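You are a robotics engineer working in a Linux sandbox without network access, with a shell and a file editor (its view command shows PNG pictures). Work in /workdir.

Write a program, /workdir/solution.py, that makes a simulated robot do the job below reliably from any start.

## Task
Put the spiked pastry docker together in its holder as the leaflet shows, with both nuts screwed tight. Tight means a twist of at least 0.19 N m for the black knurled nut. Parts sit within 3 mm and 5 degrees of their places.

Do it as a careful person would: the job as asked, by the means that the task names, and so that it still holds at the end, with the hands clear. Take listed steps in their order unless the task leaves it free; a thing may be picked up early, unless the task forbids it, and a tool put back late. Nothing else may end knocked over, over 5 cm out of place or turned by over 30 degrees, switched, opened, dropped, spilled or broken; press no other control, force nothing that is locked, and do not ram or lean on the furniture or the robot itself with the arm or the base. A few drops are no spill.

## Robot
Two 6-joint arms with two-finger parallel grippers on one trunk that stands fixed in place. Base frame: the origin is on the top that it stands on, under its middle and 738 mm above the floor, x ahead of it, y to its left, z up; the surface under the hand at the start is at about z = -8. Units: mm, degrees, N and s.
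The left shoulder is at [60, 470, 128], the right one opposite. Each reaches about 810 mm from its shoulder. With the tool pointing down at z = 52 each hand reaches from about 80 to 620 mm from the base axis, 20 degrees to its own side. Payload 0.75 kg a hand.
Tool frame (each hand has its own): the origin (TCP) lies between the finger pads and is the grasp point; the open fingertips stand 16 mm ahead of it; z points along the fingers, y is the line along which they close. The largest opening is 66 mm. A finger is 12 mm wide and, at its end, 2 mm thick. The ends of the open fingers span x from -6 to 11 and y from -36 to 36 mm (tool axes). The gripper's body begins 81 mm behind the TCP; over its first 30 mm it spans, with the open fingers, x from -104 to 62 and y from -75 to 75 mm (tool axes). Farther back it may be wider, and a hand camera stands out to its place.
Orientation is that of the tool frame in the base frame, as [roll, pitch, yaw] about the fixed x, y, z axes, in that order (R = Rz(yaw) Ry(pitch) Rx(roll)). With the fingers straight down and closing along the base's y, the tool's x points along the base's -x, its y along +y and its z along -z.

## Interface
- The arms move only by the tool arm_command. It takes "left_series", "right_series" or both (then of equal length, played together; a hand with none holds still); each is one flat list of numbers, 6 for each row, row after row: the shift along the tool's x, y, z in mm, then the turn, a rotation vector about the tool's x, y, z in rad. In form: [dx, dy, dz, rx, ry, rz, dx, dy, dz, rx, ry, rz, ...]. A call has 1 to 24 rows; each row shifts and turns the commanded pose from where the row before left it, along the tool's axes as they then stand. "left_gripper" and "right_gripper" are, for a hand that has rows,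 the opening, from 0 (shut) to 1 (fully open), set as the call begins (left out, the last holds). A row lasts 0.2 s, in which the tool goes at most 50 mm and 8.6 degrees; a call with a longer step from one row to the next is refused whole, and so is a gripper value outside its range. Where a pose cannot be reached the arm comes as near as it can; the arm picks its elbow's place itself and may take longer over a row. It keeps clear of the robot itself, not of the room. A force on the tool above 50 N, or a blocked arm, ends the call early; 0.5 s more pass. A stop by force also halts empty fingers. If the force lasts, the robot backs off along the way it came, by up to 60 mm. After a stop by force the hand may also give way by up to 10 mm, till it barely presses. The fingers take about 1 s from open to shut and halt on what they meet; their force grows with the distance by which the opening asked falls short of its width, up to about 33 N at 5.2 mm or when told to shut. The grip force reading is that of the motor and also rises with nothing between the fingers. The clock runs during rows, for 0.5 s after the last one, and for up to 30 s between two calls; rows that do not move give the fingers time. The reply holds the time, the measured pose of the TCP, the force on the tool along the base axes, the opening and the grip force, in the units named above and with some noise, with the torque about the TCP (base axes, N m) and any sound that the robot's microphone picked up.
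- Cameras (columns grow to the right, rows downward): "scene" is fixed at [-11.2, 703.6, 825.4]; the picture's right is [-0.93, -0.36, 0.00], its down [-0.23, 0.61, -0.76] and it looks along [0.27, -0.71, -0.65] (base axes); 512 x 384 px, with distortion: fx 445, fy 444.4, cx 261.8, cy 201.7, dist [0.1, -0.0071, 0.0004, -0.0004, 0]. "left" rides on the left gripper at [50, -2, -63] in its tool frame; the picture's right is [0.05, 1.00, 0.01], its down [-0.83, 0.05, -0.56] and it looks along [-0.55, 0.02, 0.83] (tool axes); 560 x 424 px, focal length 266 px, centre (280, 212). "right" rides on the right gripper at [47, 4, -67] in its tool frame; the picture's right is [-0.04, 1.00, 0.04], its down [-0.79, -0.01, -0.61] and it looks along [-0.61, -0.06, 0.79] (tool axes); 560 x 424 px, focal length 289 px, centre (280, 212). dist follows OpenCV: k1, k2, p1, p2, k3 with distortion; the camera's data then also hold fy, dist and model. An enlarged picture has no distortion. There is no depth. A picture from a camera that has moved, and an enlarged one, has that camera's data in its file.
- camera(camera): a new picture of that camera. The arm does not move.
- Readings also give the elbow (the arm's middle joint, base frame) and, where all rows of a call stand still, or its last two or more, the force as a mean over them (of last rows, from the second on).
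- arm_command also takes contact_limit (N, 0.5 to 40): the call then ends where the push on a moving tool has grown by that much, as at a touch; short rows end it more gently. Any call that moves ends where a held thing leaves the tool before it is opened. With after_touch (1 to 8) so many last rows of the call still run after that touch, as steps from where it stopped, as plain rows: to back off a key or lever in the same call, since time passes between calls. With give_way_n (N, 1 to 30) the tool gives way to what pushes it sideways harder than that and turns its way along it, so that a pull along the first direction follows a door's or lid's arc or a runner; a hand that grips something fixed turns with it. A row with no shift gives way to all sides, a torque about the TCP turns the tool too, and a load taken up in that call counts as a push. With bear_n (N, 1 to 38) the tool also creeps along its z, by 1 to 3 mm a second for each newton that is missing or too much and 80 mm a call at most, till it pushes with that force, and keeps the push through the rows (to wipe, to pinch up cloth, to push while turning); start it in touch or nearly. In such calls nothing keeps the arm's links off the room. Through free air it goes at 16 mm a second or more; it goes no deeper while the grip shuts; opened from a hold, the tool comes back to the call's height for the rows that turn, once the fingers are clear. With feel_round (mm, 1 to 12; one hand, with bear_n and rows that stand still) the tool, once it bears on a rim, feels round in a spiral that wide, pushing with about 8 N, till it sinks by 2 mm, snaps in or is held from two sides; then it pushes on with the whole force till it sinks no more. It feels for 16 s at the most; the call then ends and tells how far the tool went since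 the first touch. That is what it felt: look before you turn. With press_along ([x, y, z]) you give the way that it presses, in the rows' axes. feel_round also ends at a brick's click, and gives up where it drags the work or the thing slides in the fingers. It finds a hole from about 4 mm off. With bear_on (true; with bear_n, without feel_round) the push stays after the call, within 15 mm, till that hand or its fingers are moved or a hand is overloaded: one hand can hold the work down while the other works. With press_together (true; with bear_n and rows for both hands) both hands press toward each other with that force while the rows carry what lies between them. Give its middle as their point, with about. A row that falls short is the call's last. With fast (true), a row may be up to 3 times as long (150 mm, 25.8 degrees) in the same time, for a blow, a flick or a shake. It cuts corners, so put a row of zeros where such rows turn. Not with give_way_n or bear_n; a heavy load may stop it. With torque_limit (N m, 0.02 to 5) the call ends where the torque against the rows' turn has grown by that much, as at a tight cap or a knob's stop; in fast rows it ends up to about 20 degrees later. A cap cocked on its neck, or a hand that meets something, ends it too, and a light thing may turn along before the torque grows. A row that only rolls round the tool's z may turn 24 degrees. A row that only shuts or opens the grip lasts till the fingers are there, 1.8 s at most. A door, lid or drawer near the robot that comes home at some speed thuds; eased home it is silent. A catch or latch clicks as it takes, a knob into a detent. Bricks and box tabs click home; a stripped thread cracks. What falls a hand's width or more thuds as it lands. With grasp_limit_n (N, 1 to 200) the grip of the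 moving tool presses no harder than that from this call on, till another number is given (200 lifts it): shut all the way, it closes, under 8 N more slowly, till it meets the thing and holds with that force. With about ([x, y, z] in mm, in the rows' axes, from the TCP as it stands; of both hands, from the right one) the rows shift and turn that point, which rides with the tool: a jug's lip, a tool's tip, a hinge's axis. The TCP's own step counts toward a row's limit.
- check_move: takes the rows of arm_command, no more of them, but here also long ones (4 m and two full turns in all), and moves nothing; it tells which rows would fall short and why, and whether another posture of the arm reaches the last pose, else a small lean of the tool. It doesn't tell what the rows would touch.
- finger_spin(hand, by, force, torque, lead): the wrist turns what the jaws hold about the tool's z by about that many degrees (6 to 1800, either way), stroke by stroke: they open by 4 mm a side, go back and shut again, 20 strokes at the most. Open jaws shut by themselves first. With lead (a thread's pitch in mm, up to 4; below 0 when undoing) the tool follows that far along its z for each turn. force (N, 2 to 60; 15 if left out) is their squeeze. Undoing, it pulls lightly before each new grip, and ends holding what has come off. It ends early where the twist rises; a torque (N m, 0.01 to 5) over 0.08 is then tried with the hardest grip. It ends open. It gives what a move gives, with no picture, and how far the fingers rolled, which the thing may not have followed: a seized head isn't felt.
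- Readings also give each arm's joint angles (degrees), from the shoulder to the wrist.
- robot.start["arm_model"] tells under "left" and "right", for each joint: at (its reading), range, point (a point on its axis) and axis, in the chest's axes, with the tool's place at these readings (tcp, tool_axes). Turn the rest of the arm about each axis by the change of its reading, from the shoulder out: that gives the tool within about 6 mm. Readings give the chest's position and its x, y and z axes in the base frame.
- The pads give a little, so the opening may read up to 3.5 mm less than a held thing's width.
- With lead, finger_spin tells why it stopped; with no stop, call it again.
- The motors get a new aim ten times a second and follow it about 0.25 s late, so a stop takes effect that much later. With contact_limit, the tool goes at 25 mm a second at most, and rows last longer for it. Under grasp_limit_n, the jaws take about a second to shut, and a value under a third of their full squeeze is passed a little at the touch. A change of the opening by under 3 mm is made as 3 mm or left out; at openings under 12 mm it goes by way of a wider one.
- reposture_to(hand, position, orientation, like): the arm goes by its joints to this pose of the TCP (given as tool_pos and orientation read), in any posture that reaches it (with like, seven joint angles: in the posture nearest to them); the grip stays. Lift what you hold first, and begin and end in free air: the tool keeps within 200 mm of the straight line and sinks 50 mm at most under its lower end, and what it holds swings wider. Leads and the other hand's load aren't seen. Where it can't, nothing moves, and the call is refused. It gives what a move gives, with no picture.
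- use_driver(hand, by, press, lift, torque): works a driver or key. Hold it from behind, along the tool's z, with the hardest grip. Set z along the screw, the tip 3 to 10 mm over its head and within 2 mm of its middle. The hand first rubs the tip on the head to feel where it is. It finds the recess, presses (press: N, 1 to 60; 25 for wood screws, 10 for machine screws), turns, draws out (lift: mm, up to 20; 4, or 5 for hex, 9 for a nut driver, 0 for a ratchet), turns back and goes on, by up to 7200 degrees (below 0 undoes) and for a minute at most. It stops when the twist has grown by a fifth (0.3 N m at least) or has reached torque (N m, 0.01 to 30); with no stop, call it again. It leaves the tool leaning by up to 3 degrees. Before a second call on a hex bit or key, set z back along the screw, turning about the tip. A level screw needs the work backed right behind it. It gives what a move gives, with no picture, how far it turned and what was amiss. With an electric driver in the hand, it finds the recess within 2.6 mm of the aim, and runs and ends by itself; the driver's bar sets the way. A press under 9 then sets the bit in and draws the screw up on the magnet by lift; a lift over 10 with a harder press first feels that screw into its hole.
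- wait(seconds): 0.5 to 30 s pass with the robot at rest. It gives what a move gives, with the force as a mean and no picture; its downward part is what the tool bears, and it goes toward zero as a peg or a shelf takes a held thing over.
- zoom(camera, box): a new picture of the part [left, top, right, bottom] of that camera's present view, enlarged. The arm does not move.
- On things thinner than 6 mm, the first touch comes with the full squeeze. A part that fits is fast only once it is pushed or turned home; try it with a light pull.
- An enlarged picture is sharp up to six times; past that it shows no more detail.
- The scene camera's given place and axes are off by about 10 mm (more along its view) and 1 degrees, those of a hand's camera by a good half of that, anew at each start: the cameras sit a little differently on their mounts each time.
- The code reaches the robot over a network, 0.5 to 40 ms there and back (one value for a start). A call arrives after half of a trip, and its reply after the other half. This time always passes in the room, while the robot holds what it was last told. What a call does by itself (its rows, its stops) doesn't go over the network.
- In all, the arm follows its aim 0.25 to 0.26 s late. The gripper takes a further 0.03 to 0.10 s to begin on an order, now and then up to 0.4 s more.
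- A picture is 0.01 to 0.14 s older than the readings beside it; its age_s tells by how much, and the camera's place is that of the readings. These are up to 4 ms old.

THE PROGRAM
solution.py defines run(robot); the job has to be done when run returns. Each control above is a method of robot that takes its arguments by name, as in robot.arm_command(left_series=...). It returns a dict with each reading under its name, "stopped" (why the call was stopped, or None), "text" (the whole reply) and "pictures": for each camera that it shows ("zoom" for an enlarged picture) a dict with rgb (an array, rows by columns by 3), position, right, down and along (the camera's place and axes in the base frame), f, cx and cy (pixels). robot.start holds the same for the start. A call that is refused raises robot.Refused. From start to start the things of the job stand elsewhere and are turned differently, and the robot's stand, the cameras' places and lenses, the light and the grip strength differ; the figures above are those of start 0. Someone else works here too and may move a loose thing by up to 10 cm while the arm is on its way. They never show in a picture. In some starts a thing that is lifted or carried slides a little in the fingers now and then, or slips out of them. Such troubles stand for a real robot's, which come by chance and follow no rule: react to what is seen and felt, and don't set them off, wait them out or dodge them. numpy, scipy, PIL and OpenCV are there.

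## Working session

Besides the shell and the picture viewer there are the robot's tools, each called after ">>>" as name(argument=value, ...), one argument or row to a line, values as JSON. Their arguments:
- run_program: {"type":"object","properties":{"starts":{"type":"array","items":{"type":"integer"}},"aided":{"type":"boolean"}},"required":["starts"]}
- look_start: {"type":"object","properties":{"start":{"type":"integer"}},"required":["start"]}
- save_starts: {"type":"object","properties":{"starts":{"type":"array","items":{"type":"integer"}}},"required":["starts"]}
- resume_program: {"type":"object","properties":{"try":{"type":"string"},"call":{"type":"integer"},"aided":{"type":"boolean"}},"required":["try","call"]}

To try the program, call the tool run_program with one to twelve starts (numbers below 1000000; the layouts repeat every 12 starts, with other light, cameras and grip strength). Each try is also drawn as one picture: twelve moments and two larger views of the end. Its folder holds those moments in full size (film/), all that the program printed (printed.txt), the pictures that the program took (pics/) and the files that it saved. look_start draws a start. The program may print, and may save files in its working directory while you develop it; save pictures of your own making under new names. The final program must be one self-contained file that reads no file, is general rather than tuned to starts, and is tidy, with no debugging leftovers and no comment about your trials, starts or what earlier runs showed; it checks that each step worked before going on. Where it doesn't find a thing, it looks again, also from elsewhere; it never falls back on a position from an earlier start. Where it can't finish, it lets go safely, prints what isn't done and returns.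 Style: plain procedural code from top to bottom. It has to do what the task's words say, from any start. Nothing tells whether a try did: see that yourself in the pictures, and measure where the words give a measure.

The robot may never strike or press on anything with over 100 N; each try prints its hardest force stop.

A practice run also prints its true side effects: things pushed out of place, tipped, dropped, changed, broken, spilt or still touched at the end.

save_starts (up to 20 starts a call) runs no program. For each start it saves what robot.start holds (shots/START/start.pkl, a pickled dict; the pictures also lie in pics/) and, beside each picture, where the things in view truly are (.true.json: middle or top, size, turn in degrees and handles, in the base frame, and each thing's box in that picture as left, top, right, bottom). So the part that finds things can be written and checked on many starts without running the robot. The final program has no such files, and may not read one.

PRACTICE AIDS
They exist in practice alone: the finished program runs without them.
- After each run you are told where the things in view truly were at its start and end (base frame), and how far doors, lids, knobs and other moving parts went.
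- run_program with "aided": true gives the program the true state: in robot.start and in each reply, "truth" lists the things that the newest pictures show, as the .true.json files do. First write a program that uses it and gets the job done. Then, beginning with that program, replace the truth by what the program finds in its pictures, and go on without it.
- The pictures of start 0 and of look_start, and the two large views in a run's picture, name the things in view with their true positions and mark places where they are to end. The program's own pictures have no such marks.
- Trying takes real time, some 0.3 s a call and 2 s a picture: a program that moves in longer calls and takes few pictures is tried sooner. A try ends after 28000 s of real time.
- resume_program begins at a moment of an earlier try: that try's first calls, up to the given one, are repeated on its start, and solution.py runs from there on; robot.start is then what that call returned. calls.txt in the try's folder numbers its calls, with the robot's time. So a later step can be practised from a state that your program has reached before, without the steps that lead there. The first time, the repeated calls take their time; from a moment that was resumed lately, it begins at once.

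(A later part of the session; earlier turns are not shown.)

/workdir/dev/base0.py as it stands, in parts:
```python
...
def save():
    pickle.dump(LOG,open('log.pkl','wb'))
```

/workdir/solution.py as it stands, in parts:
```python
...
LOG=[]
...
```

```bash
cd /workdir; d=$(ls -d runs/*|tail -1); head -c 900 $d/printed.txt; echo; tail -n +2 $d/printed.txt | cut -c1-170; ls $d $d/pics
```

```text
[{'name': 'spiked wheel', 'centre': [209.0, 166.0, 3.0], 'size': [49.0, 49.0, 16.0], 'yaw': 17.0, 'tilt': 0, 'foot_top_z': [-5.0, 10.0]}, {'name': 'blue spacer', 'centre': [410.0, -50.0, 0.0], 'size': [22.0, 22.0, 10.0], 'yaw': -122.0, 'tilt': 0, 'foot_top_z': [-5.0, 4.0]}, {'name': 'spiked wheel', 'centre': [151.0, -157.0, 3.0], 'size': [49.0, 49.0, 16.0], 'yaw': -12.0, 'tilt': 0, 'foot_top_z': [-5.0, 10.0]}, {'name': 'blue spacer', 'centre': [334.0, 31.0, 0.0], 'size': [22.0, 22.0, 10.0], 'yaw': 174.0, 'tilt': 0, 'foot_top_z': [-5.0, 4.0]}, {'name': 'spiked wheel', 'centre': [335.0, 122.0, 3.0], 'size': [49.0, 49.0, 16.0], 'yaw': -54.0, 'tilt': 0, 'foot_top_z': [-5.0, 10.0]}, {'name': 'blue spacer', 'centre': [134.0, 24.0, 0.0], 'size': [22.0, 22.0, 10.0], 'yaw': -147.0, 'tilt': 0, 'foot_top_z': [-5.0, 4.0]}, {'name': 'spiked wheel', 'centre': [220.0, -309.0, 3.0], 'size': [49.0, 49.0,
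go [-0.7 -0.3 -0.7] [-0.3 -0.3 -0.1] [-1.5, -2.2, -0.2] [51.1, -2.2, 0.0, 94.3, -0.4, 87.9, 51.2] 1.9
still [-0.4 -0.1 -1.1] [-0.3 -0.3 -0.1] [-1.9, -3.7, -0.7] [51.1, -2.1, 0.0, 94.3, -0.4, 87.9, 51.2] 3.1
still [-0.4 -0.1 -1.1] [-0.3 -0.3 -0.1] [-1.1, -3.7, -0.1] [51.1, -2.1, 0.0, 94.3, -0.4, 87.9, 51.2] 4.2
still [-0.4 -0.1 -1.1] [-0.3 -0.3 -0.1] [-1.4, -3.4, -0.2] [51.1, -2.1, 0.0, 94.3, -0.4, 87.9, 51.2] 5.3
0 1 [ 279.7 -200.   218.5]  [-1.3  0.  -1.5] [-0.4 -0.3 -0.1] [-2.1, -2.0, -1.1] [51.1, -2.1, 0.0, 94.3, -0.4, 87.9, 51.2] 6.1
0 1 [ 279.7 -200.   218.4]  [-2.3  0.  -1.6] [-0.4 -0.3 -0.1] [-3.5, -2.9, -0.8] [51.1, -2.1, 0.0, 94.3, -0.4, 87.9, 51.2] 6.8
0 1 [ 280.  -199.6  217.7]  [-3.   0.4 -2.3] [-0.5 -0.2 -0.1] [-3.7, -3.6, -2.8] [51.1, -1.9, 0.0, 94.3, -0.4, 87.9, 51.2] 7.5
0 1 [ 281.1 -200.   218.2]  [-2.9  0.  -1.8] [-0.4 -0.2 -0.1] [-3.7, -3.7, -3.1] [50.9, -1.8, 0.0, 94.1, -0.4, 88.0, 51.0] 8.2
0 1 [ 281.6 -200.3  218.7]  [-3.4 -0.3 -1.3] [-0.4 -0.2 -0.1] [-3.6, -3.8, -2.7] [50.9, -1.8, 0.0, 93.9, -0.4, 88.0, 50.9] 9.0
0 1 [ 282.4 -199.8  219.1]  [-3.6  0.2 -0.9] [-0.4 -0.2 -0.1] [-4.2, -3.4, -3.0] [50.8, -1.7, 0.0, 93.7, -0.4, 88.2, 50.8] 9.7
0 -1 [ 282.5 -199.8  219.2]  [-2.5  0.2 -0.8] [-0.4 -0.2 -0.1] [-3.2, -3.9, -2.4] [50.8, -1.7, 0.0, 93.7, -0.4, 88.2, 50.8] 10.4
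0 -1 [ 282.5 -199.8  219.2]  [-1.5  0.2 -0.8] [-0.4 -0.2 -0.1] [-0.4, -0.2, 0.3] [50.8, -1.6, 0.0, 93.7, -0.4, 88.2, 50.8] 11.2
0 -1 [ 282.5 -199.8  219.2]  [-0.5  0.2 -0.8] [-0.4 -0.2 -0.1] [-1.3, -0.1, 0.6] [50.8, -1.6, 0.0, 93.7, -0.4, 88.2, 50.8] 11.9
0 -1 [ 282.5 -199.7  219.3]  [ 0.5  0.3 -0.7] [-0.4 -0.2 -0.1] [0.4, 0.6, 0.6] [50.8, -1.6, 0.0, 93.7, -0.4, 88.2, 50.8] 12.6
0 -1 [ 282.5 -199.7  219.3]  [ 1.5  0.3 -0.7] [-0.4 -0.2 -0.1] [2.0, 1.1, 1.8] [50.8, -1.6, 0.0, 93.7, -0.4, 88.2, 50.9] 13.3
0 -1 [ 282.5 -199.7  219.3]  [ 2.5  0.3 -0.7] [-0.4 -0.2 -0.1] [1.3, 0.9, 2.1] [50.8, -1.6, 0.0, 93.7, -0.4, 88.2, 50.9] 14.1
0 -1 [ 281.7 -199.5  218.8]  [ 2.7  0.5 -1.2] [-0.5 -0.2 -0.2] [2.5, 3.9, 2.1] [50.9, -1.6, 0.0, 93.7, -0.4, 88.2, 51.1] 14.8
0 -1 [ 281.2 -199.   218.8]  [ 3.2  1.  -1.2] [-0.5 -0.2 -0.2] [2.7, 2.3, 2.1] [51.0, -1.6, 0.0, 93.7, -0.4, 88.2, 51.2] 15.5
0 -1 [ 280.  -199.2  217.2]  [ 3.   0.8 -2.8] [-0.7 -0.1 -0.2] [3.7, 3.6, 2.0] [51.2, -1.6, 0.0, 94.1, -0.4, 88.1, 51.3] 16.3
0 -1 [ 279.2 -199.9  216.1]  [ 3.2  0.1 -3.9] [-0.8  0.1 -0.2] [3.9, 5.0, 1.9] [51.2, -1.7, 0.0, 94.3, -0.4, 88.1, 51.3] 17.0
0 -1 [ 278.3 -199.8  216.4]  [ 3.3  0.2 -3.6] [-0.8  0.  -0.2] [4.8, 3.6, 2.3] [51.3, -1.8, 0.0, 94.5, -0.4, 88.1, 51.5] 17.7
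0 -1 [ 277.  -200.   216.9]  [ 3.   0.  -3.1] [-0.8  0.  -0.2] [5.5, 4.8, 1.6] [51.5, -2.0, 0.0, 94.6, -0.4, 88.1, 51.6] 18.4
0 1 [ 277.  -200.   216.8]  [ 2.   0.  -3.2] [-0.8  0.  -0.2] [2.3, 2.6, 0.3] [51.5, -2.0, 0.0, 94.6, -0.4, 88.1, 51.6] 19.2
0 1 [ 277.  -200.1  216.8]  [ 1.  -0.1 -3.2] [-0.8  0.  -0.2] [1.1, 1.3, -0.9] [51.5, -2.0, 0.0, 94.6, -0.4, 88.1, 51.6] 19.9
0 1 [ 277.  -200.1  216.8]  [ 0.  -0.1 -3.2] [-0.8  0.  -0.2] [1.7, 1.8, 0.0] [51.5, -2.0, 0.0, 94.6, -0.4, 88.1, 51.6] 20.6
0 1 [ 277.  -200.1  216.8]  [-1.  -0.1 -3.2] [-0.8  0.  -0.2] [-0.9, -0.6, -1.8] [51.5, -2.0, 0.0, 94.6, -0.4, 88.0, 51.6] 21.4
0 1 [ 277.  -200.1  216.8]  [-2.  -0.1 -3.2] [-0.8  0.  -0.1] [-2.7, -2.1, -2.5] [51.5, -2.0, 0.0, 94.6, -0.4, 88.0, 51.6] 22.1
0 1 [ 278.2 -200.4  217.1]  [-1.8 -0.4 -2.9] [-0.7 -0.   0. ] [-2.3, -3.0, -1.9] [51.2, -2.0, 0.0, 94.5, -0.4, 88.0, 51.2] 22.8
1 1 [ 278.2 -200.4  217.1]  [-1.8 -1.4 -2.9] [-0.6 -0.   0. ] [-2.2, -2.0, -1.9] [51.2, -2.0, 0.0, 94.5, -0.4, 88.0, 51.2] 23.6
1 1 [ 278.8 -199.8  218.1]  [-1.2 -1.8 -1.9] [-0.5 -0.1 -0. ] [-3.4, -4.4, -2.2] [51.2, -2.0, 0.0, 94.3, -0.4, 88.0, 51.2] 24.3
1 1 [ 279.6 -199.1  218.4]  [-0.4 -2.1 -1.6] [-0.4 -0.2 -0. ] [-3.2, -4.6, -2.9] [51.2, -1.9, 0.0, 94.1, -0.4, 88.0, 51.2] 25.0
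1 1 [ 280.5 -198.1  218.8]  [ 0.5 -2.1 -1.2] [-0.4 -0.2 -0. ] [-2.7, -4.6, -3.4] [51.2, -1.7, 0.0, 93.8, -0.4, 88.1, 51.2] 25.7
1 1 [ 280.6 -197.8  218.3]  [ 0.6 -2.8 -1.7] [-0.5 -0.1 -0.2] [-2.9, -5.1, -2.5] [51.2, -1.5, 0.0, 93.7, -0.4, 88.1, 51.3] 26.5
1 1 [ 280.1 -196.8  218.4]  [ 0.1 -2.8 -1.6] [-0.4 -0.2 -0.2] [-2.5, -3.5, -2.4] [51.4, -1.4, 0.0, 93.6, -0.4, 88.1, 51.5] 27.2
1 -1 [ 280.1 -196.8  218.4]  [ 0.1 -1.8 -1.6] [-0.4 -0.2 -0.2] [-2.5, -3.1, -2.0] [51.4, -1.4, 0.0, 93.6, -0.4, 88.1, 51.5] 27.9
1 -1 [ 280.1 -196.8  218.4]  [ 0.1 -0.8 -1.6] [-0.4 -0.2 -0.2] [-1.5, -2.6, -1.3] [51.4, -1.4, 0.0, 93.6, -0.4, 88.1, 51.5] 28.7
1 -1 [ 280.1 -196.8  218.4]  [ 0.1  0.2 -1.6] [-0.4 -0.2 -0.2] [-0.3, 0.9, -0.3] [51.4, -1.4, 0.0, 93.6, -0.4, 88.1, 51.5] 29.4
1 -1 [ 280.1 -196.8  218.4]  [ 0.1  1.2 -1.6] [-0.4 -0.2 -0.1] [-0.9, 0.3, 0.5] [51.4, -1.4, 0.0, 93.6, -0.4, 88.1, 51.4] 30.1
1 -1 [ 280.1 -196.8  218.5]  [ 0.1  2.2 -1.5] [-0.4 -0.2 -0.1] [1.1, 2.0, 1.0] [51.4, -1.4, 0.0, 93.6, -0.4, 88.1, 51.4] 30.9
1 -1 [ 279.8 -196.9  217.9]  [-0.2  3.1 -2.1] [-0.5 -0.1 -0. ] [4.0, 4.0, 2.4] [51.4, -1.4, 0.0, 93.7, -0.4, 88.1, 51.4] 31.6
1 -1 [ 280.2 -198.   217.1]  [ 0.2  3.  -2.9] [-0.6 -0.   0. ] [3.9, 5.1, 1.7] [51.2, -1.4, 0.0, 93.8, -0.4, 88.1, 51.2] 32.3
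1 -1 [ 280.3 -199.2  216.2]  [ 0.3  2.8 -3.8] [-0.8  0.1  0. ] [3.8, 5.8, 2.8] [51.1, -1.5, 0.0, 94.1, -0.4, 88.1, 51.1] 33.0
1 -1 [ 280.  -201.   215.6]  [ 0.   2.  -4.4] [-0.7  0.1  0. ] [2.9, 5.9, 2.3] [50.9, -1.8, 0.0, 94.5, -0.3, 87.9, 50.9] 33.8
1 -1 [ 280.1 -201.9  216.1]  [ 0.1  2.1 -3.9] [-0.7  0.1  0. ] [3.6, 5.4, 2.1] [50.8, -2.0, 0.0, 94.7, -0.3, 87.9, 50.8] 34.5
1 -1 [ 279.8 -202.3  216.5]  [-0.2  2.7 -3.5] [-0.7 -0.   0. ] [4.6, 6.4, 1.7] [50.8, -2.1, 0.0, 94.8, -0.3, 87.9, 50.8] 35.2
1 -1 [ 280.5 -203.2  216.4]  [ 0.5  2.8 -3.6] [-0.7  0.1  0. ] [2.7, 5.0, 0.4] [50.6, -2.1, 0.0, 94.8, -0.3, 87.9, 50.6] 36.0
1 1 [ 280.5 -203.2  216.4]  [ 0.5  1.8 -3.6] [-0.7  0.1  0. ] [2.6, 3.1, -0.1] [50.6, -2.1, 0.0, 94.8, -0.3, 87.9, 50.6] 36.7
1 1 [ 280.5 -203.2  216.4]  [ 0.5  0.8 -3.6] [-0.7  0.1  0. ] [1.2, 0.7, -1.2] [50.6, -2.1, 0.0, 94.8, -0.3, 87.9, 50.6] 37.4
1 1 [ 280.4 -203.2  216.4]  [ 0.4 -0.2 -3.6] [-0.7 -0.   0. ] [1.2, -0.1, -1.4] [50.6, -2.1, 0.0, 94.8, -0.3, 87.9, 50.6] 38.1
1 1 [ 280.4 -203.2  216.3]  [ 0.4 -1.2 -3.7] [-0.7  0.  -0.1] [-0.7, -2.6, -2.7] [50.6, -2.1, 0.0, 94.8, -0.3, 87.9, 50.7] 38.9
1 1 [ 280.4 -203.2  216.3]  [ 0.4 -2.2 -3.7] [-0.7  0.  -0.1] [-1.4, -2.5, -3.0] [50.6, -2.1, 0.0, 94.8, -0.3, 87.9, 50.7] 39.6
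1 1 [ 281.  -202.4  217.6]  [ 1.  -2.4 -2.4] [-0.5 -0.1 -0.2] [-2.7, -3.6, -2.5] [50.7, -2.1, 0.0, 94.6, -0.3, 87.9, 50.8] 40.3
2 1 [ 280.8 -202.   219.4]  [ 0.8 -2.  -1.6] [-0.4 -0.1 -0.2] [-2.6, -3.9, -3.1] [50.7, -2.1, 0.0, 94.2, -0.3, 88.2, 50.9] 41.0
2 1 [ 280.6 -202.3  219.9]  [ 0.6 -2.3 -2.1] [-0.5 -0.1 -0.2] [-2.4, -4.1, -3.1] [50.7, -2.1, 0.0, 94.1, -0.3, 88.4, 50.9] 41.8
2 1 [ 281.  -201.9  221.8]  [ 1.  -1.9 -1.2] [-0.4 -0.2 -0.2] [-3.4, -4.0, -2.9] [50.7, -2.1, 0.0, 93.8, -0.3, 88.6, 50.9] 42.5
2 1 [ 280.9 -202.1  222.3]  [ 0.9 -2.1 -1.7] [-0.5 -0.1 -0.2] [-2.7, -3.0, -1.9] [50.7, -2.1, 0.0, 93.7, -0.3, 88.8, 50.9] 43.2
2 1 [ 280.7 -202.2  222.5]  [ 0.7 -2.2 -2.5] [-0.5 -0.1 -0.2] [-2.2, -3.8, -2.9] [50.7, -2.1, 0.0, 93.6, -0.3, 88.9, 50.9] 44.0
2 1 [ 280.8 -202.3  223.6]  [ 0.8 -2.3 -2.4] [-0.5 -0.1 -0.2] [-2.0, -3.2, -3.8] [50.7, -2.1, 0.0, 93.4, -0.3, 89.1, 50.9] 44.7
2 -1 [ 280.8 -202.3  223.6]  [ 0.8 -2.3 -1.4] [-0.5 -0.1 -0.2] [-1.1, -1.9, -1.3] [50.7, -2.1, 0.0, 93.4, -0.3, 89.1, 50.9] 45.4
2 -1 [ 281.1 -201.9  223.6]  [ 1.1 -1.9 -0.4] [-0.4 -0.2 -0.2] [0.0, -2.2, -0.3] [50.7, -2.1, 0.0, 93.4, -0.3, 88.9, 50.9] 46.2
2 -1 [ 281.5 -201.4  223.6]  [ 1.5 -1.4  0.6] [-0.3 -0.3 -0.2] [-0.8, -1.1, -0.5] [50.7, -2.1, 0.0, 93.4, -0.3, 88.8, 50.9] 46.9
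2 -1 [ 282.  -200.9  223.4]  [ 2.  -0.9  1.4] [-0.1 -0.4 -0.2] [1.2, 0.4, 1.8] [50.7, -2.1, 0.0, 93.4, -0.3, 88.6, 50.9] 47.6
2 -1 [ 281.9 -200.8  222.8]  [ 1.9 -0.8  1.8] [-0.1 -0.4 -0.2] [1.7, 2.1, 1.9] [50.7, -2.1, 0.0, 93.6, -0.3, 88.4, 50.9] 48.3
2 -1 [ 282.  -200.5  221.8]  [ 2.  -0.5  1.8] [-0.1 -0.4 -0.2] [1.5, 0.4, 2.5] [50.7, -2.1, 0.0, 93.7, -0.3, 88.2, 50.9] 49.1
2 -1 [ 282.1 -200.4  221.3]  [ 2.1 -0.4  2.3] [-0.1 -0.4 -0.2] [0.7, 0.4, 3.4] [50.7, -2.1, 0.0, 93.8, -0.3, 88.1, 50.9] 49.8
2 -1 [ 281.8 -200.7  220.2]  [ 1.8 -0.7  2.2] [-0.1 -0.4 -0.2] [2.2, 1.7, 2.0] [50.7, -2.1, 0.0, 94.0, -0.3, 87.9, 50.9] 50.5
2 -1 [ 281.9 -200.8  218.9]  [ 1.9 -0.8  1.9] [-0.1 -0.4 -0.2] [1.6, 1.5, 3.3] [50.7, -2.1, 0.0, 94.3, -0.3, 87.7, 50.9] 51.3
2 -1 [ 282.2 -200.4  218.9]  [ 2.2 -0.4  2.9] [-0.  -0.5 -0.2] [0.7, 0.4, 2.6] [50.7, -2.1, 0.0, 94.3, -0.3, 87.5, 50.9] 52.0
2 -1 [ 281.9 -200.5  217.2]  [ 1.9 -0.5  2.2] [-0.  -0.5 -0.2] [1.2, 0.9, 1.5] [50.7, -2.1, 0.0, 94.6, -0.3, 87.2, 50.9] 52.7
2 -1 [ 281.9 -200.5  216.7]  [ 1.9 -0.5  2.7] [-0.  -0.5 -0.2] [1.3, 0.5, 2.7] [50.7, -2.1, 0.0, 94.7, -0.3, 87.1, 50.9] 53.5
2 1 [ 281.9 -200.5  216.4]  [ 1.9 -0.5  1.4] [-0.  -0.5 -0.2] [1.3, -0.2, 1.4] [50.7, -2.1, 0.0, 94.8, -0.3, 87.1, 50.9] 54.2
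2 1 [ 281.8 -200.7  216.4]  [ 1.8 -0.7  0.4] [-0.1 -0.4 -0.2] [-0.7, -0.7, 0.8] [50.7, -2.1, 0.0, 94.8, -0.3, 87.2, 50.9] 54.9
2 1 [ 281.5 -201.1  216.2]  [ 1.5 -1.1 -0.8] [-0.2 -0.3 -0.2] [-0.2, -2.2, -1.5] [50.7, -2.1, 0.0, 94.8, -0.3, 87.3, 50.9] 55.6
2 1 [ 281.4 -201.2  216.2]  [ 1.4 -1.2 -1.8] [-0.2 -0.3 -0.2] [-2.0, -2.5, -2.7] [50.7, -2.1, 0.0, 94.8, -0.3, 87.4, 50.9] 56.4
2 1 [ 280.5 -202.2  216.4]  [ 0.5 -2.2 -2.6] [-0.5 -0.1 -0.2] [-1.9, -3.7, -3.3] [50.7, -2.1, 0.0, 94.8, -0.3, 87.7, 50.9] 57.1
2 1 [ 280.8 -202.1  218.2]  [ 0.8 -2.1 -1.8] [-0.4 -0.1 -0.2] [-2.1, -4.1, -3.1] [50.7, -2.1, 0.0, 94.4, -0.3, 88.0, 50.9] 57.8
pose [ 0.8 -2.1 -1.7] [-0.5 -0.1 -0.2] [-2.7, -3.9, -3.1] [50.7, -2.1, 0.0, 94.4, -0.3, 88.0, 50.9] 58.8
pose [-0.3  0.1 -0.4] [-0.35 -0.4   0.3 ] [-5.4, -4.2, -3.3] [40.5, 11.6, 0.0, 75.9, 20.3, 114.8, 45.2] 60.5
pose [ 1.8 -0.1 -0.3] [-0.09 -0.15 -0.6 ] [-3.2, -3.1, -0.4] [52.6, 18.1, 0.0, 66.6, -4.3, 125.1, -8.4] 63.1
pose [ 2.3  2.2 -4.6] [-0.78  0.35 -0.8 ] [3.2, 7.3, 1.4] [64.2, 8.2, 0.0, 81.6, -25.5, 107.6, -59.3] 65.6
pose [ 1.3  1.7 -4.2] [-0.43  0.15  0.4 ] [4.7, 4.0, 1.0] [34.4, -5.5, 0.0, 98.0, 29.8, 86.1, 92.4] 72.1
pose [ 14.8 -51.8   6.3] [  0.99  -0.64 -40.6 ] [-8.2, -10.4, -7.4] [54.8, 34.7, 0.0, 43.7, 20.0, 124.0, 43.2] 75.3
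pose [ 12.8 -54.5   1.4] [ -0.95  -0.53 -39.69] [3.2, 6.1, 1.6] [62.5, 15.8, 0.0, 74.1, -0.6, 91.1, 12.2] 77.5
pose [-179.7   13.2    7.1] [  0.46  -0.95 -38.95] [1.1, 4.2, 1.2] [61.9, -27.5, 0.0, 121.3, 19.4, 108.1, 43.4] 80.9
pose [-180.1   11.4    7.8] [  0.32  -0.97 -38.64] [1.3, 2.9, 2.6] [46.4, -46.4, 0.0, 131.8, 29.3, 95.8, 87.6] 83.4
pose [-35.  -43.9   7.2] [ -0.43  -0.28 -40.  ] [-2.4, -5.1, -1.3] [64.8, 1.1, 0.0, 96.5, -0.3, 82.8, 14.8] 87.0
pose [-33.3 -40.2   7.6] [ -0.12  -0.69 -20.3 ] [0.4, 0.5, 0.2] [65.0, 1.5, 0.0, 96.0, -0.7, 82.5, 175.3] 93.1
pose [-33.5 -40.    7.6] [  0.04  -0.31 -20.7 ] [-0.5, 2.0, 0.8] [64.8, 1.5, 0.0, 96.0, -0.3, 82.4, 85.5] 96.4
runs/004_start6:
calls.txt
film
film.png
log.pkl
pics
printed.txt
solution.py

runs/004_start6/pics:
000_left.json
000_left.png
000_right.json
000_right.png
000_scene.json
000_scene.png
089_right.json
089_right.png
091_right.json
091_right.png
094_right.json
094_right.png
096_right.json
096_right.png
100_right.json
100_right.png
102_right.json
102_right.png
105_right.json
105_right.png
107_right.json
107_right.png
110_right.json
110_right.png
112_right.json
112_right.png
116_right.json
116_right.png
118_right.json
118_right.png
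```

```bash
cd /workdir; cat > dev/u.py <<'E'
import pickle, numpy as np, cv2, glob, json, os
from PIL import Image
from scipy.spatial.transform import Rotation as Rot
np.set_printoptions(precision=2,suppress=True,linewidth=170)
def rundir(n=None):
    if n is None: return sorted(glob.glob('/workdir/runs/*'))[-1]
    return glob.glob('/workdir/runs/%03d_*'%n)[0]
def load(n=None): return pickle.load(open(rundir(n)+'/log.pkl','rb'))
def mont(ims,cols=3,w=None,out='/workdir/dev/a.png',labels=None):
    ims=[i if i.ndim==3 else np.dstack([i]*3) for i in ims]
    if w is None: w=ims[0].shape[1]
    h=int(ims[0].shape[0]*w/ims[0].shape[1])
    ims=[cv2.resize(np.ascontiguousarray(i).astype(np.uint8),(w,h),interpolation=cv2.INTER_AREA if i.shape[1]>w else cv2.INTER_CUBIC) for i in ims]
    for k,i in enumerate(ims): cv2.putText(i,str(k if labels is None else labels[k]),(3,15),0,0.5,(255,255,0),1)
    while len(ims)%cols: ims.append(np.zeros_like(ims[0]))
    Image.fromarray(np.vstack([np.hstack(ims[i:i+cols]) for i in range(0,len(ims),cols)])).save(out)
E
cd dev; python3 -c "
from u import *
L=load(4)
P=[l for l in L if l['k']=='pic']
mont([l['p']['rgb'] for l in P],4,400)
for l in L:
    if l['k']=='move':
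        ks=[k for k in l['r'] if not k.startswith(('left_','right_','chest','time','text','stopped','truth','right joints'))]
        if ks: print({k:l['r'][k] for k in ks})
"
```

```text
{'right hand out of reach, approached as far as the arm can': 'row 13 (row 13: joint 5 at its end (1 is at the shoulder); short by 9.0 mm and 6.0 degrees)'}
{'right hand out of reach, approached as far as the arm can': 'row 1 (row 1: joint 6 at its end (1 is at the shoulder); short by 1.0 mm and 7.0 degrees)'}
```

View /workdir/dev/a.png

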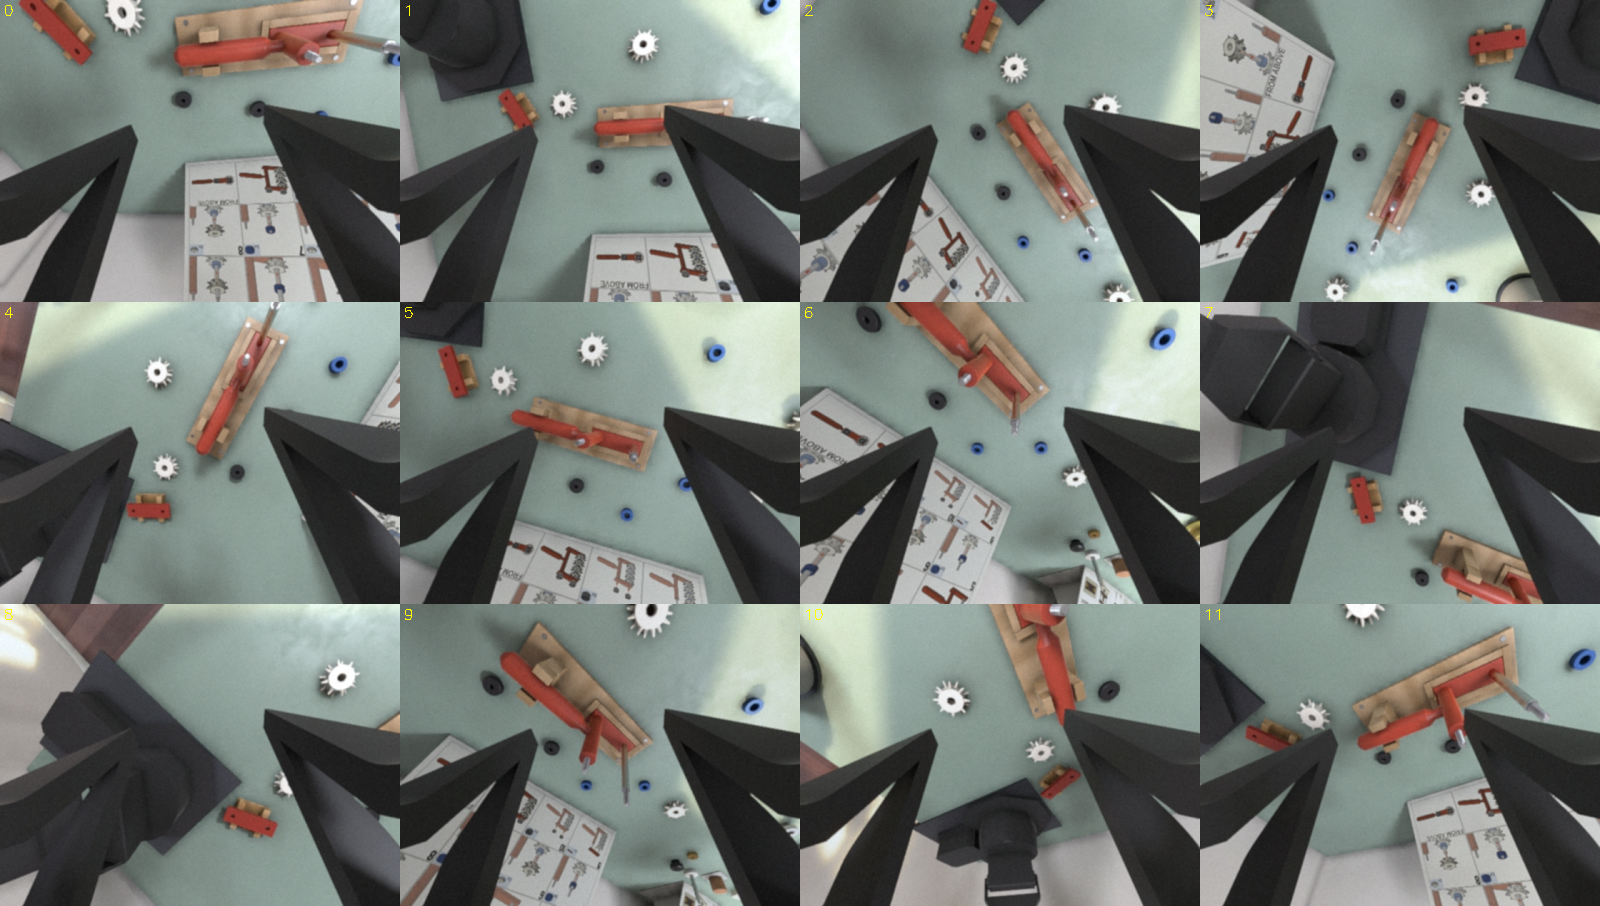

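```bash
cd /workdir/dev; cat > t1.py <<'E'
from u import *
L=load(4)
P=[l for l in L if l['k']=='pic']
T=[t for t in json.load(open('../shots/6/pics/000_scene.true.json'))['things'] if any(w in t['name'] for w in ['wheel','spacer','knurled','side arm'])]
def proj(p,X):
    d=np.atleast_2d(X)-p['position']; z=d@p['along']
    return np.c_[p['cx']+p['f']*(d@p['right'])/z,p['cy']+p['f']*(d@p['down'])/z],z
ims=[]
for l in P:
    p=l['p']; im=p['rgb'].copy()
    R=Rot.from_euler('xyz',l['r']['right_orientation'],degrees=True).as_matrix()
    print(R.T@(p['position']-l['r']['right_tool_pos']),R.T@p['along']*100)
    for t in T:
        u,z=proj(p,t['centre'])
        if z[0]>10: cv2.drawMarker(im,tuple(int(x) for x in u[0]),(255,0,255),0,12,2)
    ims.append(im)
mont(ims,4,400)
st=pickle.load(open('../shots/6/start.pkl','rb'))
m=st['arm_model']['right']
def fk(q):
    R=np.eye(3);t=np.zeros(3)
    for i in [0,1,3,4,5,6]:
        a=np.array(m['axis'][i]);a/=np.linalg.norm(a);c=np.array(m['point'][i])
        Q=Rot.from_rotvec(a*np.radians(q[i]-m['at'][i])).as_matrix()
        t=t+R@(c-Q@c);R=R@Q
    return R@m['tcp']+t+[0,0,128],R@np.array(m['tool_axes']).T
for l in P:
    p,R=fk(l['r']['right_joint angles'])
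    Rr=Rot.from_euler('xyz',l['r']['right_orientation'],degrees=True).as_matrix()
    print(p-l['r']['right_tool_pos'],np.degrees(Rot.from_matrix(R@Rr.T).as_rotvec()))
print(m['tool_axes'],Rot.from_euler('xyz',st['right_orientation'],degrees=True).as_matrix()*100)
print(P[0]['truth'])
E
python3 t1.py
```

```text
[ 48.71   6.77 -64.65] [-59.41 -10.46  79.76]
[ 48.73   6.97 -64.6 ] [-59.38 -10.6   79.76]
[ 48.64   6.78 -64.78] [-59.23 -10.45  79.89]
[ 48.7    6.85 -64.77] [-59.37 -10.26  79.82]
[ 48.82   6.92 -64.88] [-59.54 -10.47  79.65]
[ 48.77   6.95 -64.75] [-59.38 -10.62  79.76]
[ 48.58   6.86 -65.11] [-59.23 -10.43  79.91]
[ 48.62   7.1  -64.9 ] [-59.23 -10.5   79.88]
[ 48.73   6.84 -64.79] [-59.52 -10.54  79.66]
[ 48.5    7.31 -64.9 ] [-59.29 -10.44  79.85]
[ 48.55   6.93 -64.92] [-59.63 -10.43  79.6 ]
[ 48.82   6.87 -64.94] [-59.53 -10.54  79.65]
[-0.02  0.13 -0.11] [ 0.08  0.01 -0.03]
[-0.41 -0.11 -0.17] [-0.05  0.02 -0.  ]
[ 0.11  0.1  -0.21] [0.02 0.07 0.05]
[0.37 0.06 0.01] [ 0.04 -0.01  0.03]
[0.17 0.01 0.06] [ 0.05  0.   -0.06]
[-0.01  0.33 -0.1 ] [-0.   -0.07  0.04]
[ 0.22 -0.11 -0.12] [-0.08  0.07 -0.05]
[-0.05 -0.16 -0.01] [ 0.04  0.04 -0.05]
[ 0.06  0.1  -0.15] [ 0.03 -0.09 -0.07]
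[-0.17  0.39  0.17] [ 0.04 -0.01 -0.01]
[-0.41 -0.14 -0.17] [-0.09  0.05  0.05]
[-0.07 -0.05 -0.18] [-0.04 -0.04 -0.  ]
[[-0.9999, 0.0, 0.0154], [-0.0001, 1.0, -0.0067], [-0.0154, -0.0067, -0.9999]] [[-99.99  -0.01  -1.57]
 [  0.   100.    -0.7 ]
 [  1.57  -0.7  -99.99]]
[{'name': 'spiked wheel', 'centre': [209.0, 166.0, 3.0], 'size': [49.0, 49.0, 16.0], 'yaw': 17.0, 'tilt': 0, 'foot_top_z': [-5.0, 10.0]}, {'name': 'blue spacer', 'centre': [410.0, -50.0, 0.0], 'size': [22.0, 22.0, 10.0], 'yaw': -122.0, 'tilt': 0, 'foot_top_z': [-5.0, 4.0]}, {'name': 'spiked wheel', 'centre': [151.0, -157.0, 3.0], 'size': [49.0, 49.0, 16.0], 'yaw': -12.0, 'tilt': 0, 'foot_top_z': [-5.0, 10.0]}, {'name': 'blue spacer', 'centre': [334.0, 31.0, 0.0], 'size': [22.0, 22.0, 10.0], 'yaw': 174.0, 'tilt': 0, 'foot_top_z': [-5.0, 4.0]}, {'name': 'spiked wheel', 'centre': [335.0, 122.0, 3.0], 'size': [49.0, 49.0, 16.0], 'yaw': -54.0, 'tilt': 0, 'foot_top_z': [-5.0, 10.0]}, {'name': 'blue spacer', 'centre': [134.0, 24.0, 0.0], 'size': [22.0, 22.0, 10.0], 'yaw': -147.0, 'tilt': 0, 'foot_top_z': [-5.0, 4.0]}, {'name': 'spiked wheel', 'centre': [220.0, -309.0, 3.0], 'size': [49.0, 49.0, 16.0], 'yaw': 18.0, 'tilt': 0, 'foot_top_z': [-5.0, 10.0]}, {'name': 'side arm', 'centre': [220.0, -399.0, 14.0], 'size': [85.0, 26.0, 8.0], 'yaw': 25.0, 'tilt': 0, 'foot_top_z': [10.0, 18.0]}, {'name': 'black knurled nut', 'centre': [343.0, -263.0, 2.0], 'size': [26.0, 26.0, 14.0], 'yaw': 113.0, 'tilt': 0, 'foot_top_z': [-5.0, 8.0]}, {'name': 'black knurled nut', 'centre': [378.0, -147.0, 2.0], 'size': [26.0, 26.0, 14.0], 'yaw': 10.0, 'tilt': 0, 'foot_top_z': [-5.0, 8.0]}, {'name': 'docker frame', 'centre': [282.0, -149.0, 66.0], 'size': [195.0, 26.0, 123.0], 'yaw': -95.0, 'tilt': 0, 'foot_top_z': [4.0, 128.0]}, {'name':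 'chestnut paste roll', 'centre': [449.0, 455.0, 16.0], 'size': [37.0, 37.0, 35.0], 'yaw': -96.0, 'tilt': 0, 'foot_top_z': [-1.0, 34.0]}, {'name': 'clear barrel', 'centre': [342.0, 395.0, 20.0], 'size': [49.0, 49.0, 50.0], 'yaw': -75.0, 'tilt': 0, 'foot_top_z': [-5.0, 45.0]}, {'name': 'red seal ring', 'centre': [359.0, 483.0, -2.0], 'corners': [[378.0, 498.0, -5.0], [342.0, 501.0, -5.0], [337.0, 471.0, -5.0], [372.0, 462.0, -5.0]], 'top_z': 0.0}, {'name': 'paste board', 'centre': [449.0, 455.0, -3.0], 'size': [56.0, 56.0, 4.0], 'yaw': -96.0, 'tilt': 0, 'foot_top_z': [-5.0, -1.0]}, {'name': 'short rest', 'centre': [220.0, -399.0, 2.0], 'size': [53.0, 59.0, 15.0], 'yaw': -65.0, 'tilt': 0, 'foot_top_z': [-5.0, 10.0]}]
```

View /workdir/dev/a.png

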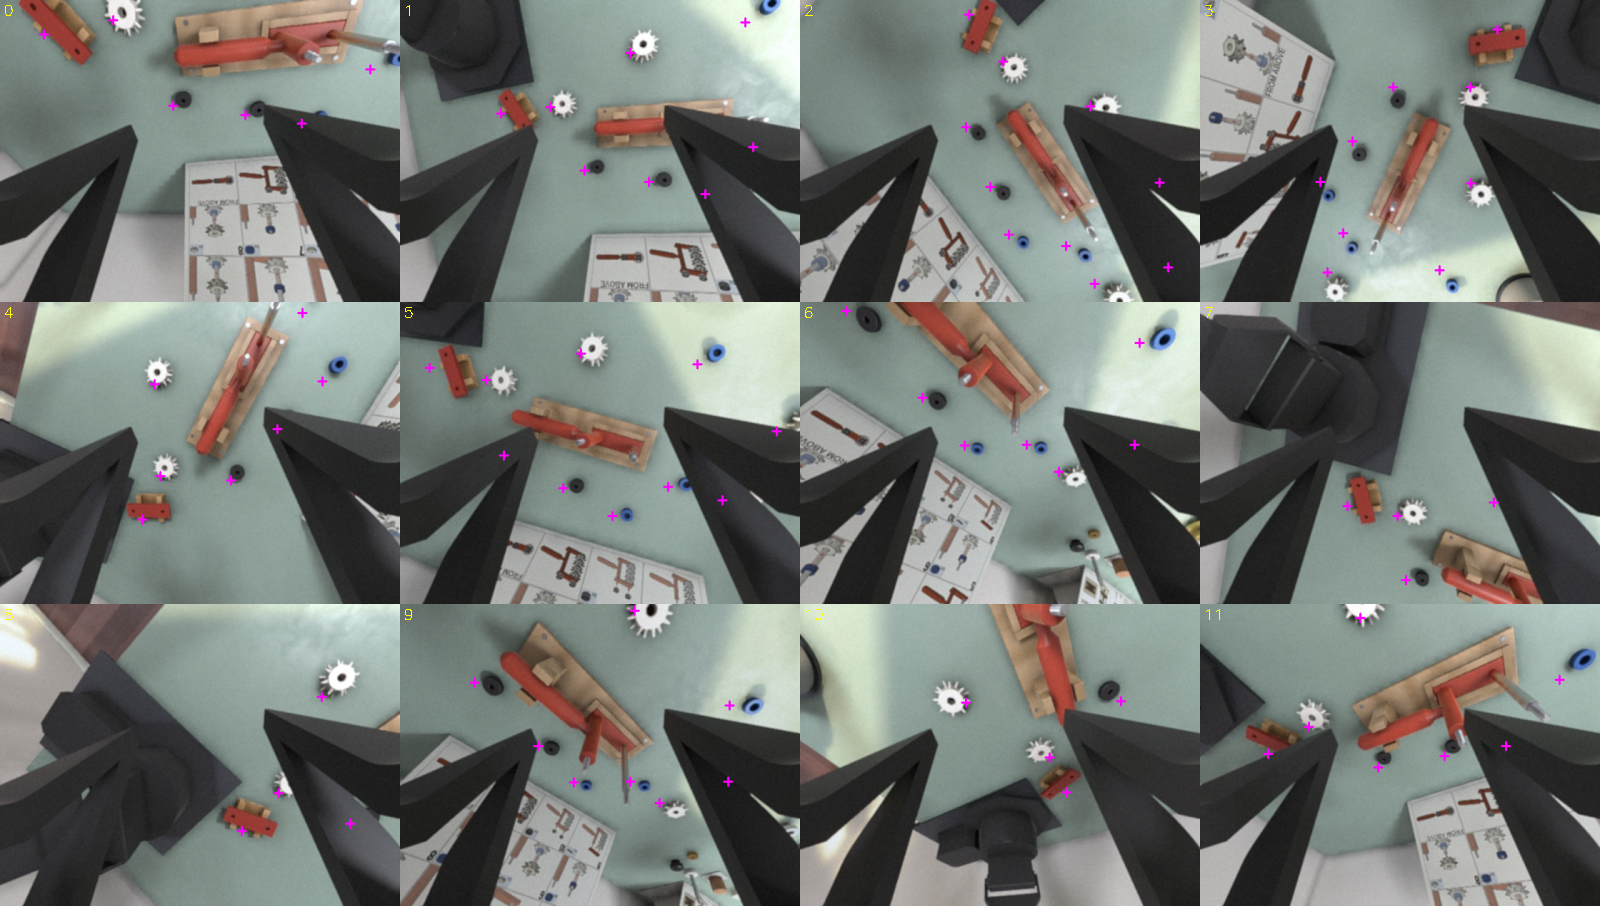

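```bash
cd /workdir; cat > dev/base1.py <<'E'
import numpy as np, pickle, cv2
from scipy.spatial.transform import Rotation as Rot
np.set_printoptions(precision=2,suppress=True,linewidth=160)
S={}; LOG=[]; ARM={}
J=[0,1,3,4,5,6]
def rod(w): return cv2.Rodrigues(np.asarray(w,float))[0]
def lg(R): return Rot.from_matrix(R).as_rotvec()
def pose(r,h):
    return np.array(r[h+'_tool_pos'],float), Rot.from_euler('xyz',r[h+'_orientation'],degrees=True).as_matrix()
def joints(r,h): return np.radians(np.array(r[h+'_joint angles'])[J])
def model(st):
    for h in('left','right'):
        m=st['arm_model'][h]; a=np.array(m['axis'])[J]; a/=np.linalg.norm(a,axis=1)[:,None]
        c=np.round(st['chest position'])
        ARM[h]=dict(axis=a,point=np.array(m['point'])[J]+c,at=np.radians(np.array(m['at'])[J]),rng=np.radians(np.array(m['range'])[J]),tcp=np.array(m['tcp'])+c,R=Rot.from_matrix(np.array(m['tool_axes']).T).as_matrix())
def init(robot):
    S['robot']=robot; S['r']=robot.start; model(robot.start)
    LOG.append(dict(k='start',r=robot.start))
    for h in ARM: S[h]=ARM[h]['at'].copy()
def fk(h,q,jac=False):
    m=ARM[h];R=np.eye(3);t=np.zeros(3);A=[];C=[]
    for a,c,d in zip(m['axis'],m['point'],q-m['at']):
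        A.append(R@a);C.append(R@c+t)
        Q=rod(a*d);t=t+R@(c-Q@c);R=R@Q
    p=R@m['tcp']+t
    if jac: return p,R@m['R'],np.vstack([np.cross(A,p-np.array(C)).T,np.array(A).T]),np.array(C)
    return p,R@m['R']
def ik(h,p,R,q=None):
    m=ARM[h]
    if q is None:
        sg=m['axis'][0][2]; d=np.array(p)-m['point'][0]; az=np.arctan2(d[1],d[0]); yaw=np.arctan2(-R[0,1],R[1,1])
        q=np.array([sg*az,0.2,1.3,0,1.6,sg*((az-yaw+np.pi)%(2*np.pi)-np.pi)])
    for i in range(40):
        p0,R0,Jc,_=fk(h,q,True); e=np.r_[(p-p0)/200,lg(R@R0.T)]
        if np.linalg.norm(e)<1e-6: break
        Jc[:3]/=200; d=np.linalg.solve(Jc.T@Jc+1e-4*np.eye(6),Jc.T@e); q=q+d/max(1,np.abs(d).max()/0.5)
    if np.linalg.norm(e)>1e-4 or np.any(q<m['rng'][:,0]+0.04) or np.any(q>m['rng'][:,1]-0.04) or q[2]<0.35: return None
    return q
def down(yaw,pitch=0,roll=0):
    return Rot.from_euler('xyz',[roll,pitch,yaw],degrees=True).as_matrix()@np.diag([-1.,1,-1])
def play(h,qs,**kw):
    rows=[];p0,R0=fk(h,S[h])
    for q in qs:
        p,R=fk(h,q);rows.append(list(R0.T@(p-p0))+list(lg(R0.T@R)));p0,R0=p,R
    for i in range(0,len(rows),24):
        r=S['robot'].arm_command(**{h+'_series':[float(x) for q in rows[i:i+24] for x in q]},**kw)
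        if r['stopped'] or 'out of reach' in r['text']: print('STOP',r['stopped'],extra(r)); break
    S[h]=qs[-1].copy(); S['r']=r
    LOG.append(dict(k='move',h=h,cmd=S[h],r={k:v for k,v in r.items() if k!='pictures'}))
    return r
def extra(r): return {k:r[k] for k in r if not k.startswith(('left_','right_','chest','time','text','stopped','truth','right joints','left joints','pictures'))}
def goq(h,q,hold=1,step=35,**kw):
    (p0,R0),(p,R)=fk(h,S[h]),fk(h,q); d=np.degrees(np.abs(q-S[h]))
    n=max(1,int(np.ceil(np.linalg.norm(p-p0)/step)))
    while True:
        qs=[S[h]+(q-S[h])*(i+1)/n for i in range(n)]
        P=[fk(h,x) for x in [S[h]]+qs]
        if all(np.linalg.norm(a[0]-b[0])<45 and np.linalg.norm(lg(a[1].T@b[1]))<0.145 for a,b in zip(P,P[1:])): break
        n+=1
    return play(h,qs+[q]*hold,**kw)
def line(h,p,R=None,step=20,hold=1,**kw):
    p0,R0=fk(h,S[h]);p=np.array(p,float)
    if R is None:R=R0
    w=lg(R0.T@R);n=max(1,int(np.ceil(np.linalg.norm(p-p0)/step)),int(np.ceil(np.linalg.norm(w)/0.14)));qs=[S[h]]
    for i in range(1,n+1): qs.append(ik(h,p0+(p-p0)*i/n,R0@rod(w*i/n),qs[-1]))
    return play(h,qs[1:]+[qs[-1]]*hold,**kw)
def pic(h,box=None,tag=''):
    r=S['robot'].camera(camera=h) if box is None else S['robot'].zoom(camera=h,box=[int(x) for x in box])
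    p=list(r['pictures'].values())[0]
    LOG.append(dict(k='pic',h=h,p=p,tag=tag,truth=r.get('truth'),r={k:v for k,v in S['r'].items() if k!='pictures'},cmd=S.get(h)))
    return p,r.get('truth')
def save():
    pickle.dump(LOG,open('log.pkl','wb'))
E
cat dev/base1.py > solution.py; cat >> solution.py <<'E'
def run(robot):
    init(robot); h='right'; rng=np.random.default_rng(0)
    n=0
    while n<45:
        R=down(rng.uniform(-100,180),rng.uniform(-5,45),rng.uniform(-20,20))
        p=np.array([rng.uniform(180,350),rng.uniform(-350,30),rng.uniform(200,300)])
        c=p+R@[48,0,-65]; a=R@[-.35,0,.93]; g=c-a*c[2]/a[2]
        if np.linalg.norm(g[:2]-[270,-130])>130: continue
        q=ik(h,p,R)
        if q is None: continue
        if min(fk(h,S[h]+(q-S[h])*t)[0][2] for t in np.linspace(0,1,10))<185: continue
        goq(h,q,hold=2); pic(h,tag='cal'); n+=1
    q0=ik(h,[280,-100,190],down(90))
    for i in range(24):
        d=np.radians(2.5)*rng.choice([-1,1],6)
        goq(h,q0+d); play(h,[q0+d*t for t in np.linspace(1,0,6)]+[q0]*2); pic(h,[190,20,376,160],tag='rep')
    for amp,n,rep in [(1.0,10,1),(1.0,20,1),(1.0,10,2),(1.5,20,1)]:
      for i in range(4):
        d=np.radians(2.5)*rng.choice([-1,1],6)
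        goq(h,q0+d); play(h,[q0+d*t for t in np.linspace(1,0,6)]+[q0]*2); e0=np.degrees(joints(S['r'],h)-q0)
        qs=[]
        for k in range(n): qs+=[q0+np.radians(amp)*np.array([.6,.8,-1,1,.8,.4])*(-1)**k*(1-k/n)]*rep
        play(h,qs+[q0]*2); pic(h,[190,20,376,160],tag='dit')
        LOG.append(dict(k='note',t=f"{amp} {n} {rep} {e0} {np.degrees(joints(S['r'],h)-q0)} {pose(S['r'],h)[0]}"))
    save()
E
```

```text
(no output)
```

>>> run_program(
  starts=[6,10],
  aided=true,
)

```text
start 6: the program ran to its end; ended at 382 s after 236 calls; force stops 0; side effects: none; picture: runs/005_start6/film.png
truly, at the start (base frame, mm): spiked wheel middle [209.0, 166.0, 3.0], turned 17.0 degrees; blue spacer middle [410.0, -50.0, 0.0], turned -122.0 degrees; spiked wheel middle [151.0, -157.0, 3.0], turned -12.0 degrees; blue spacer middle [334.0, 31.0, 0.0], turned 174.0 degrees; spiked wheel middle [335.0, 122.0, 3.0], turned -54.0 degrees; blue spacer middle [134.0, 24.0, 0.0], turned -147.0 degrees; spiked wheel middle [220.0, -309.0, 3.0], turned 18.0 degrees; side arm middle [220.0, -399.0, 14.0], turned 25.0 degrees; black knurled nut middle [343.0, -263.0, 2.0], turned 113.0 degrees; black knurled nut middle [378.0, -147.0, 2.0], turned 10.0 degrees; chestnut paste roll middle [449.0, 455.0, 16.0], turned -96.0 degrees; clear barrel middle [342.0, 395.0, 20.0], turned -75.0 degrees; red seal ring middle [359.0, 483.0, -2.0]; paste board middle [449.0, 455.0, -3.0], turned -96.0 degrees; piston middle [480.0, 382.0, 35.0], turned -65.0 degrees; docker frame middle [282.0, -149.0, 66.0], turned -95.0 degrees
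truly, at the end (base frame, mm): spiked wheel middle [209.0, 166.0, 3.0], turned 17.0 degrees; blue spacer middle [410.0, -50.0, 0.0], turned -122.0 degrees; spiked wheel middle [151.0, -157.0, 3.0], turned -12.0 degrees; blue spacer middle [334.0, 31.0, 0.0], turned 174.0 degrees; spiked wheel middle [335.0, 122.0, 3.0], turned -54.0 degrees; blue spacer middle [134.0, 24.0, 0.0], turned -147.0 degrees; spiked wheel middle [220.0, -309.0, 3.0], turned 18.0 degrees; side arm middle [220.0, -399.0, 14.0], turned 25.0 degrees; black knurled nut middle [343.0, -263.0, 2.0], turned 113.0 degrees; black knurled nut middle [378.0, -147.0, 2.0], turned 10.0 degrees; docker frame middle [282.0, -149.0, 66.0], turned -95.0 degrees; chestnut paste roll middle [449.0, 455.0, 16.0], turned -96.0 degrees; clear barrel middle [342.0, 395.0, 20.0], turned -75.0 degrees; red seal ring middle [359.0, 483.0, -2.0]; paste board middle [449.0, 455.0, -3.0], turned -96.0 degrees; piston middle [480.0, 382.0, 35.0], turned -65.0 degrees

start 10: the program ran to its end; ended at 378 s after 236 calls; force stops 0; side effects: none; picture: runs/005_start10/film.png
truly, at the start (base frame, mm): spiked wheel middle [340.0, 50.0, 5.0], turned -71.0 degrees; blue spacer middle [183.0, -24.0, 2.0], turned -116.0 degrees; spiked wheel middle [235.0, 85.0, 5.0], turned 104.0 degrees; blue spacer middle [95.0, 12.0, 2.0], turned 45.0 degrees; spiked wheel middle [269.0, -127.0, 5.0], turned -72.0 degrees; blue spacer middle [140.0, -92.0, 2.0], turned -178.0 degrees; spiked wheel middle [434.0, -114.0, 5.0], turned -141.0 degrees; side arm middle [483.0, -385.0, 16.0], turned -127.0 degrees; black knurled nut middle [215.0, -253.0, 4.0], turned 17.0 degrees; black knurled nut middle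 [158.0, -189.0, 4.0], turned 120.0 degrees; docker frame middle [359.0, -154.0, 73.0], turned -83.0 degrees; chestnut paste roll middle [410.0, 516.0, 16.0], turned -48.0 degrees; piston middle [449.0, 449.0, 37.0], turned -88.0 degrees; clear barrel middle [332.0, 376.0, 22.0], turned -98.0 degrees; paste board middle [410.0, 516.0, -2.0], turned -48.0 degrees; red seal ring middle [295.0, 505.0, -1.0]
truly, at the end (base frame, mm): spiked wheel middle [340.0, 50.0, 5.0], turned -71.0 degrees; blue spacer middle [183.0, -24.0, 2.0], turned -116.0 degrees; spiked wheel middle [235.0, 85.0, 5.0], turned 104.0 degrees; blue spacer middle [95.0, 12.0, 2.0], turned 45.0 degrees; spiked wheel middle [269.0, -127.0, 5.0], turned -72.0 degrees; blue spacer middle [140.0, -92.0, 2.0], turned -178.0 degrees; spiked wheel middle [434.0, -114.0, 5.0], turned -141.0 degrees; side arm middle [483.0, -385.0, 16.0], turned -127.0 degrees; black knurled nut middle [215.0, -253.0, 4.0], turned 17.0 degrees; black knurled nut middle [158.0, -189.0, 4.0], turned 120.0 degrees; docker frame middle [359.0, -154.0, 73.0], turned -83.0 degrees; chestnut paste roll middle [410.0, 516.0, 16.0], turned -48.0 degrees; piston middle [449.0, 449.0, 37.0], turned -88.0 degrees; clear barrel middle [332.0, 376.0, 22.0], turned -98.0 degrees; paste board middle [410.0, 516.0, -2.0], turned -48.0 degrees; red seal ring middle [295.0, 505.0, -1.0]
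```

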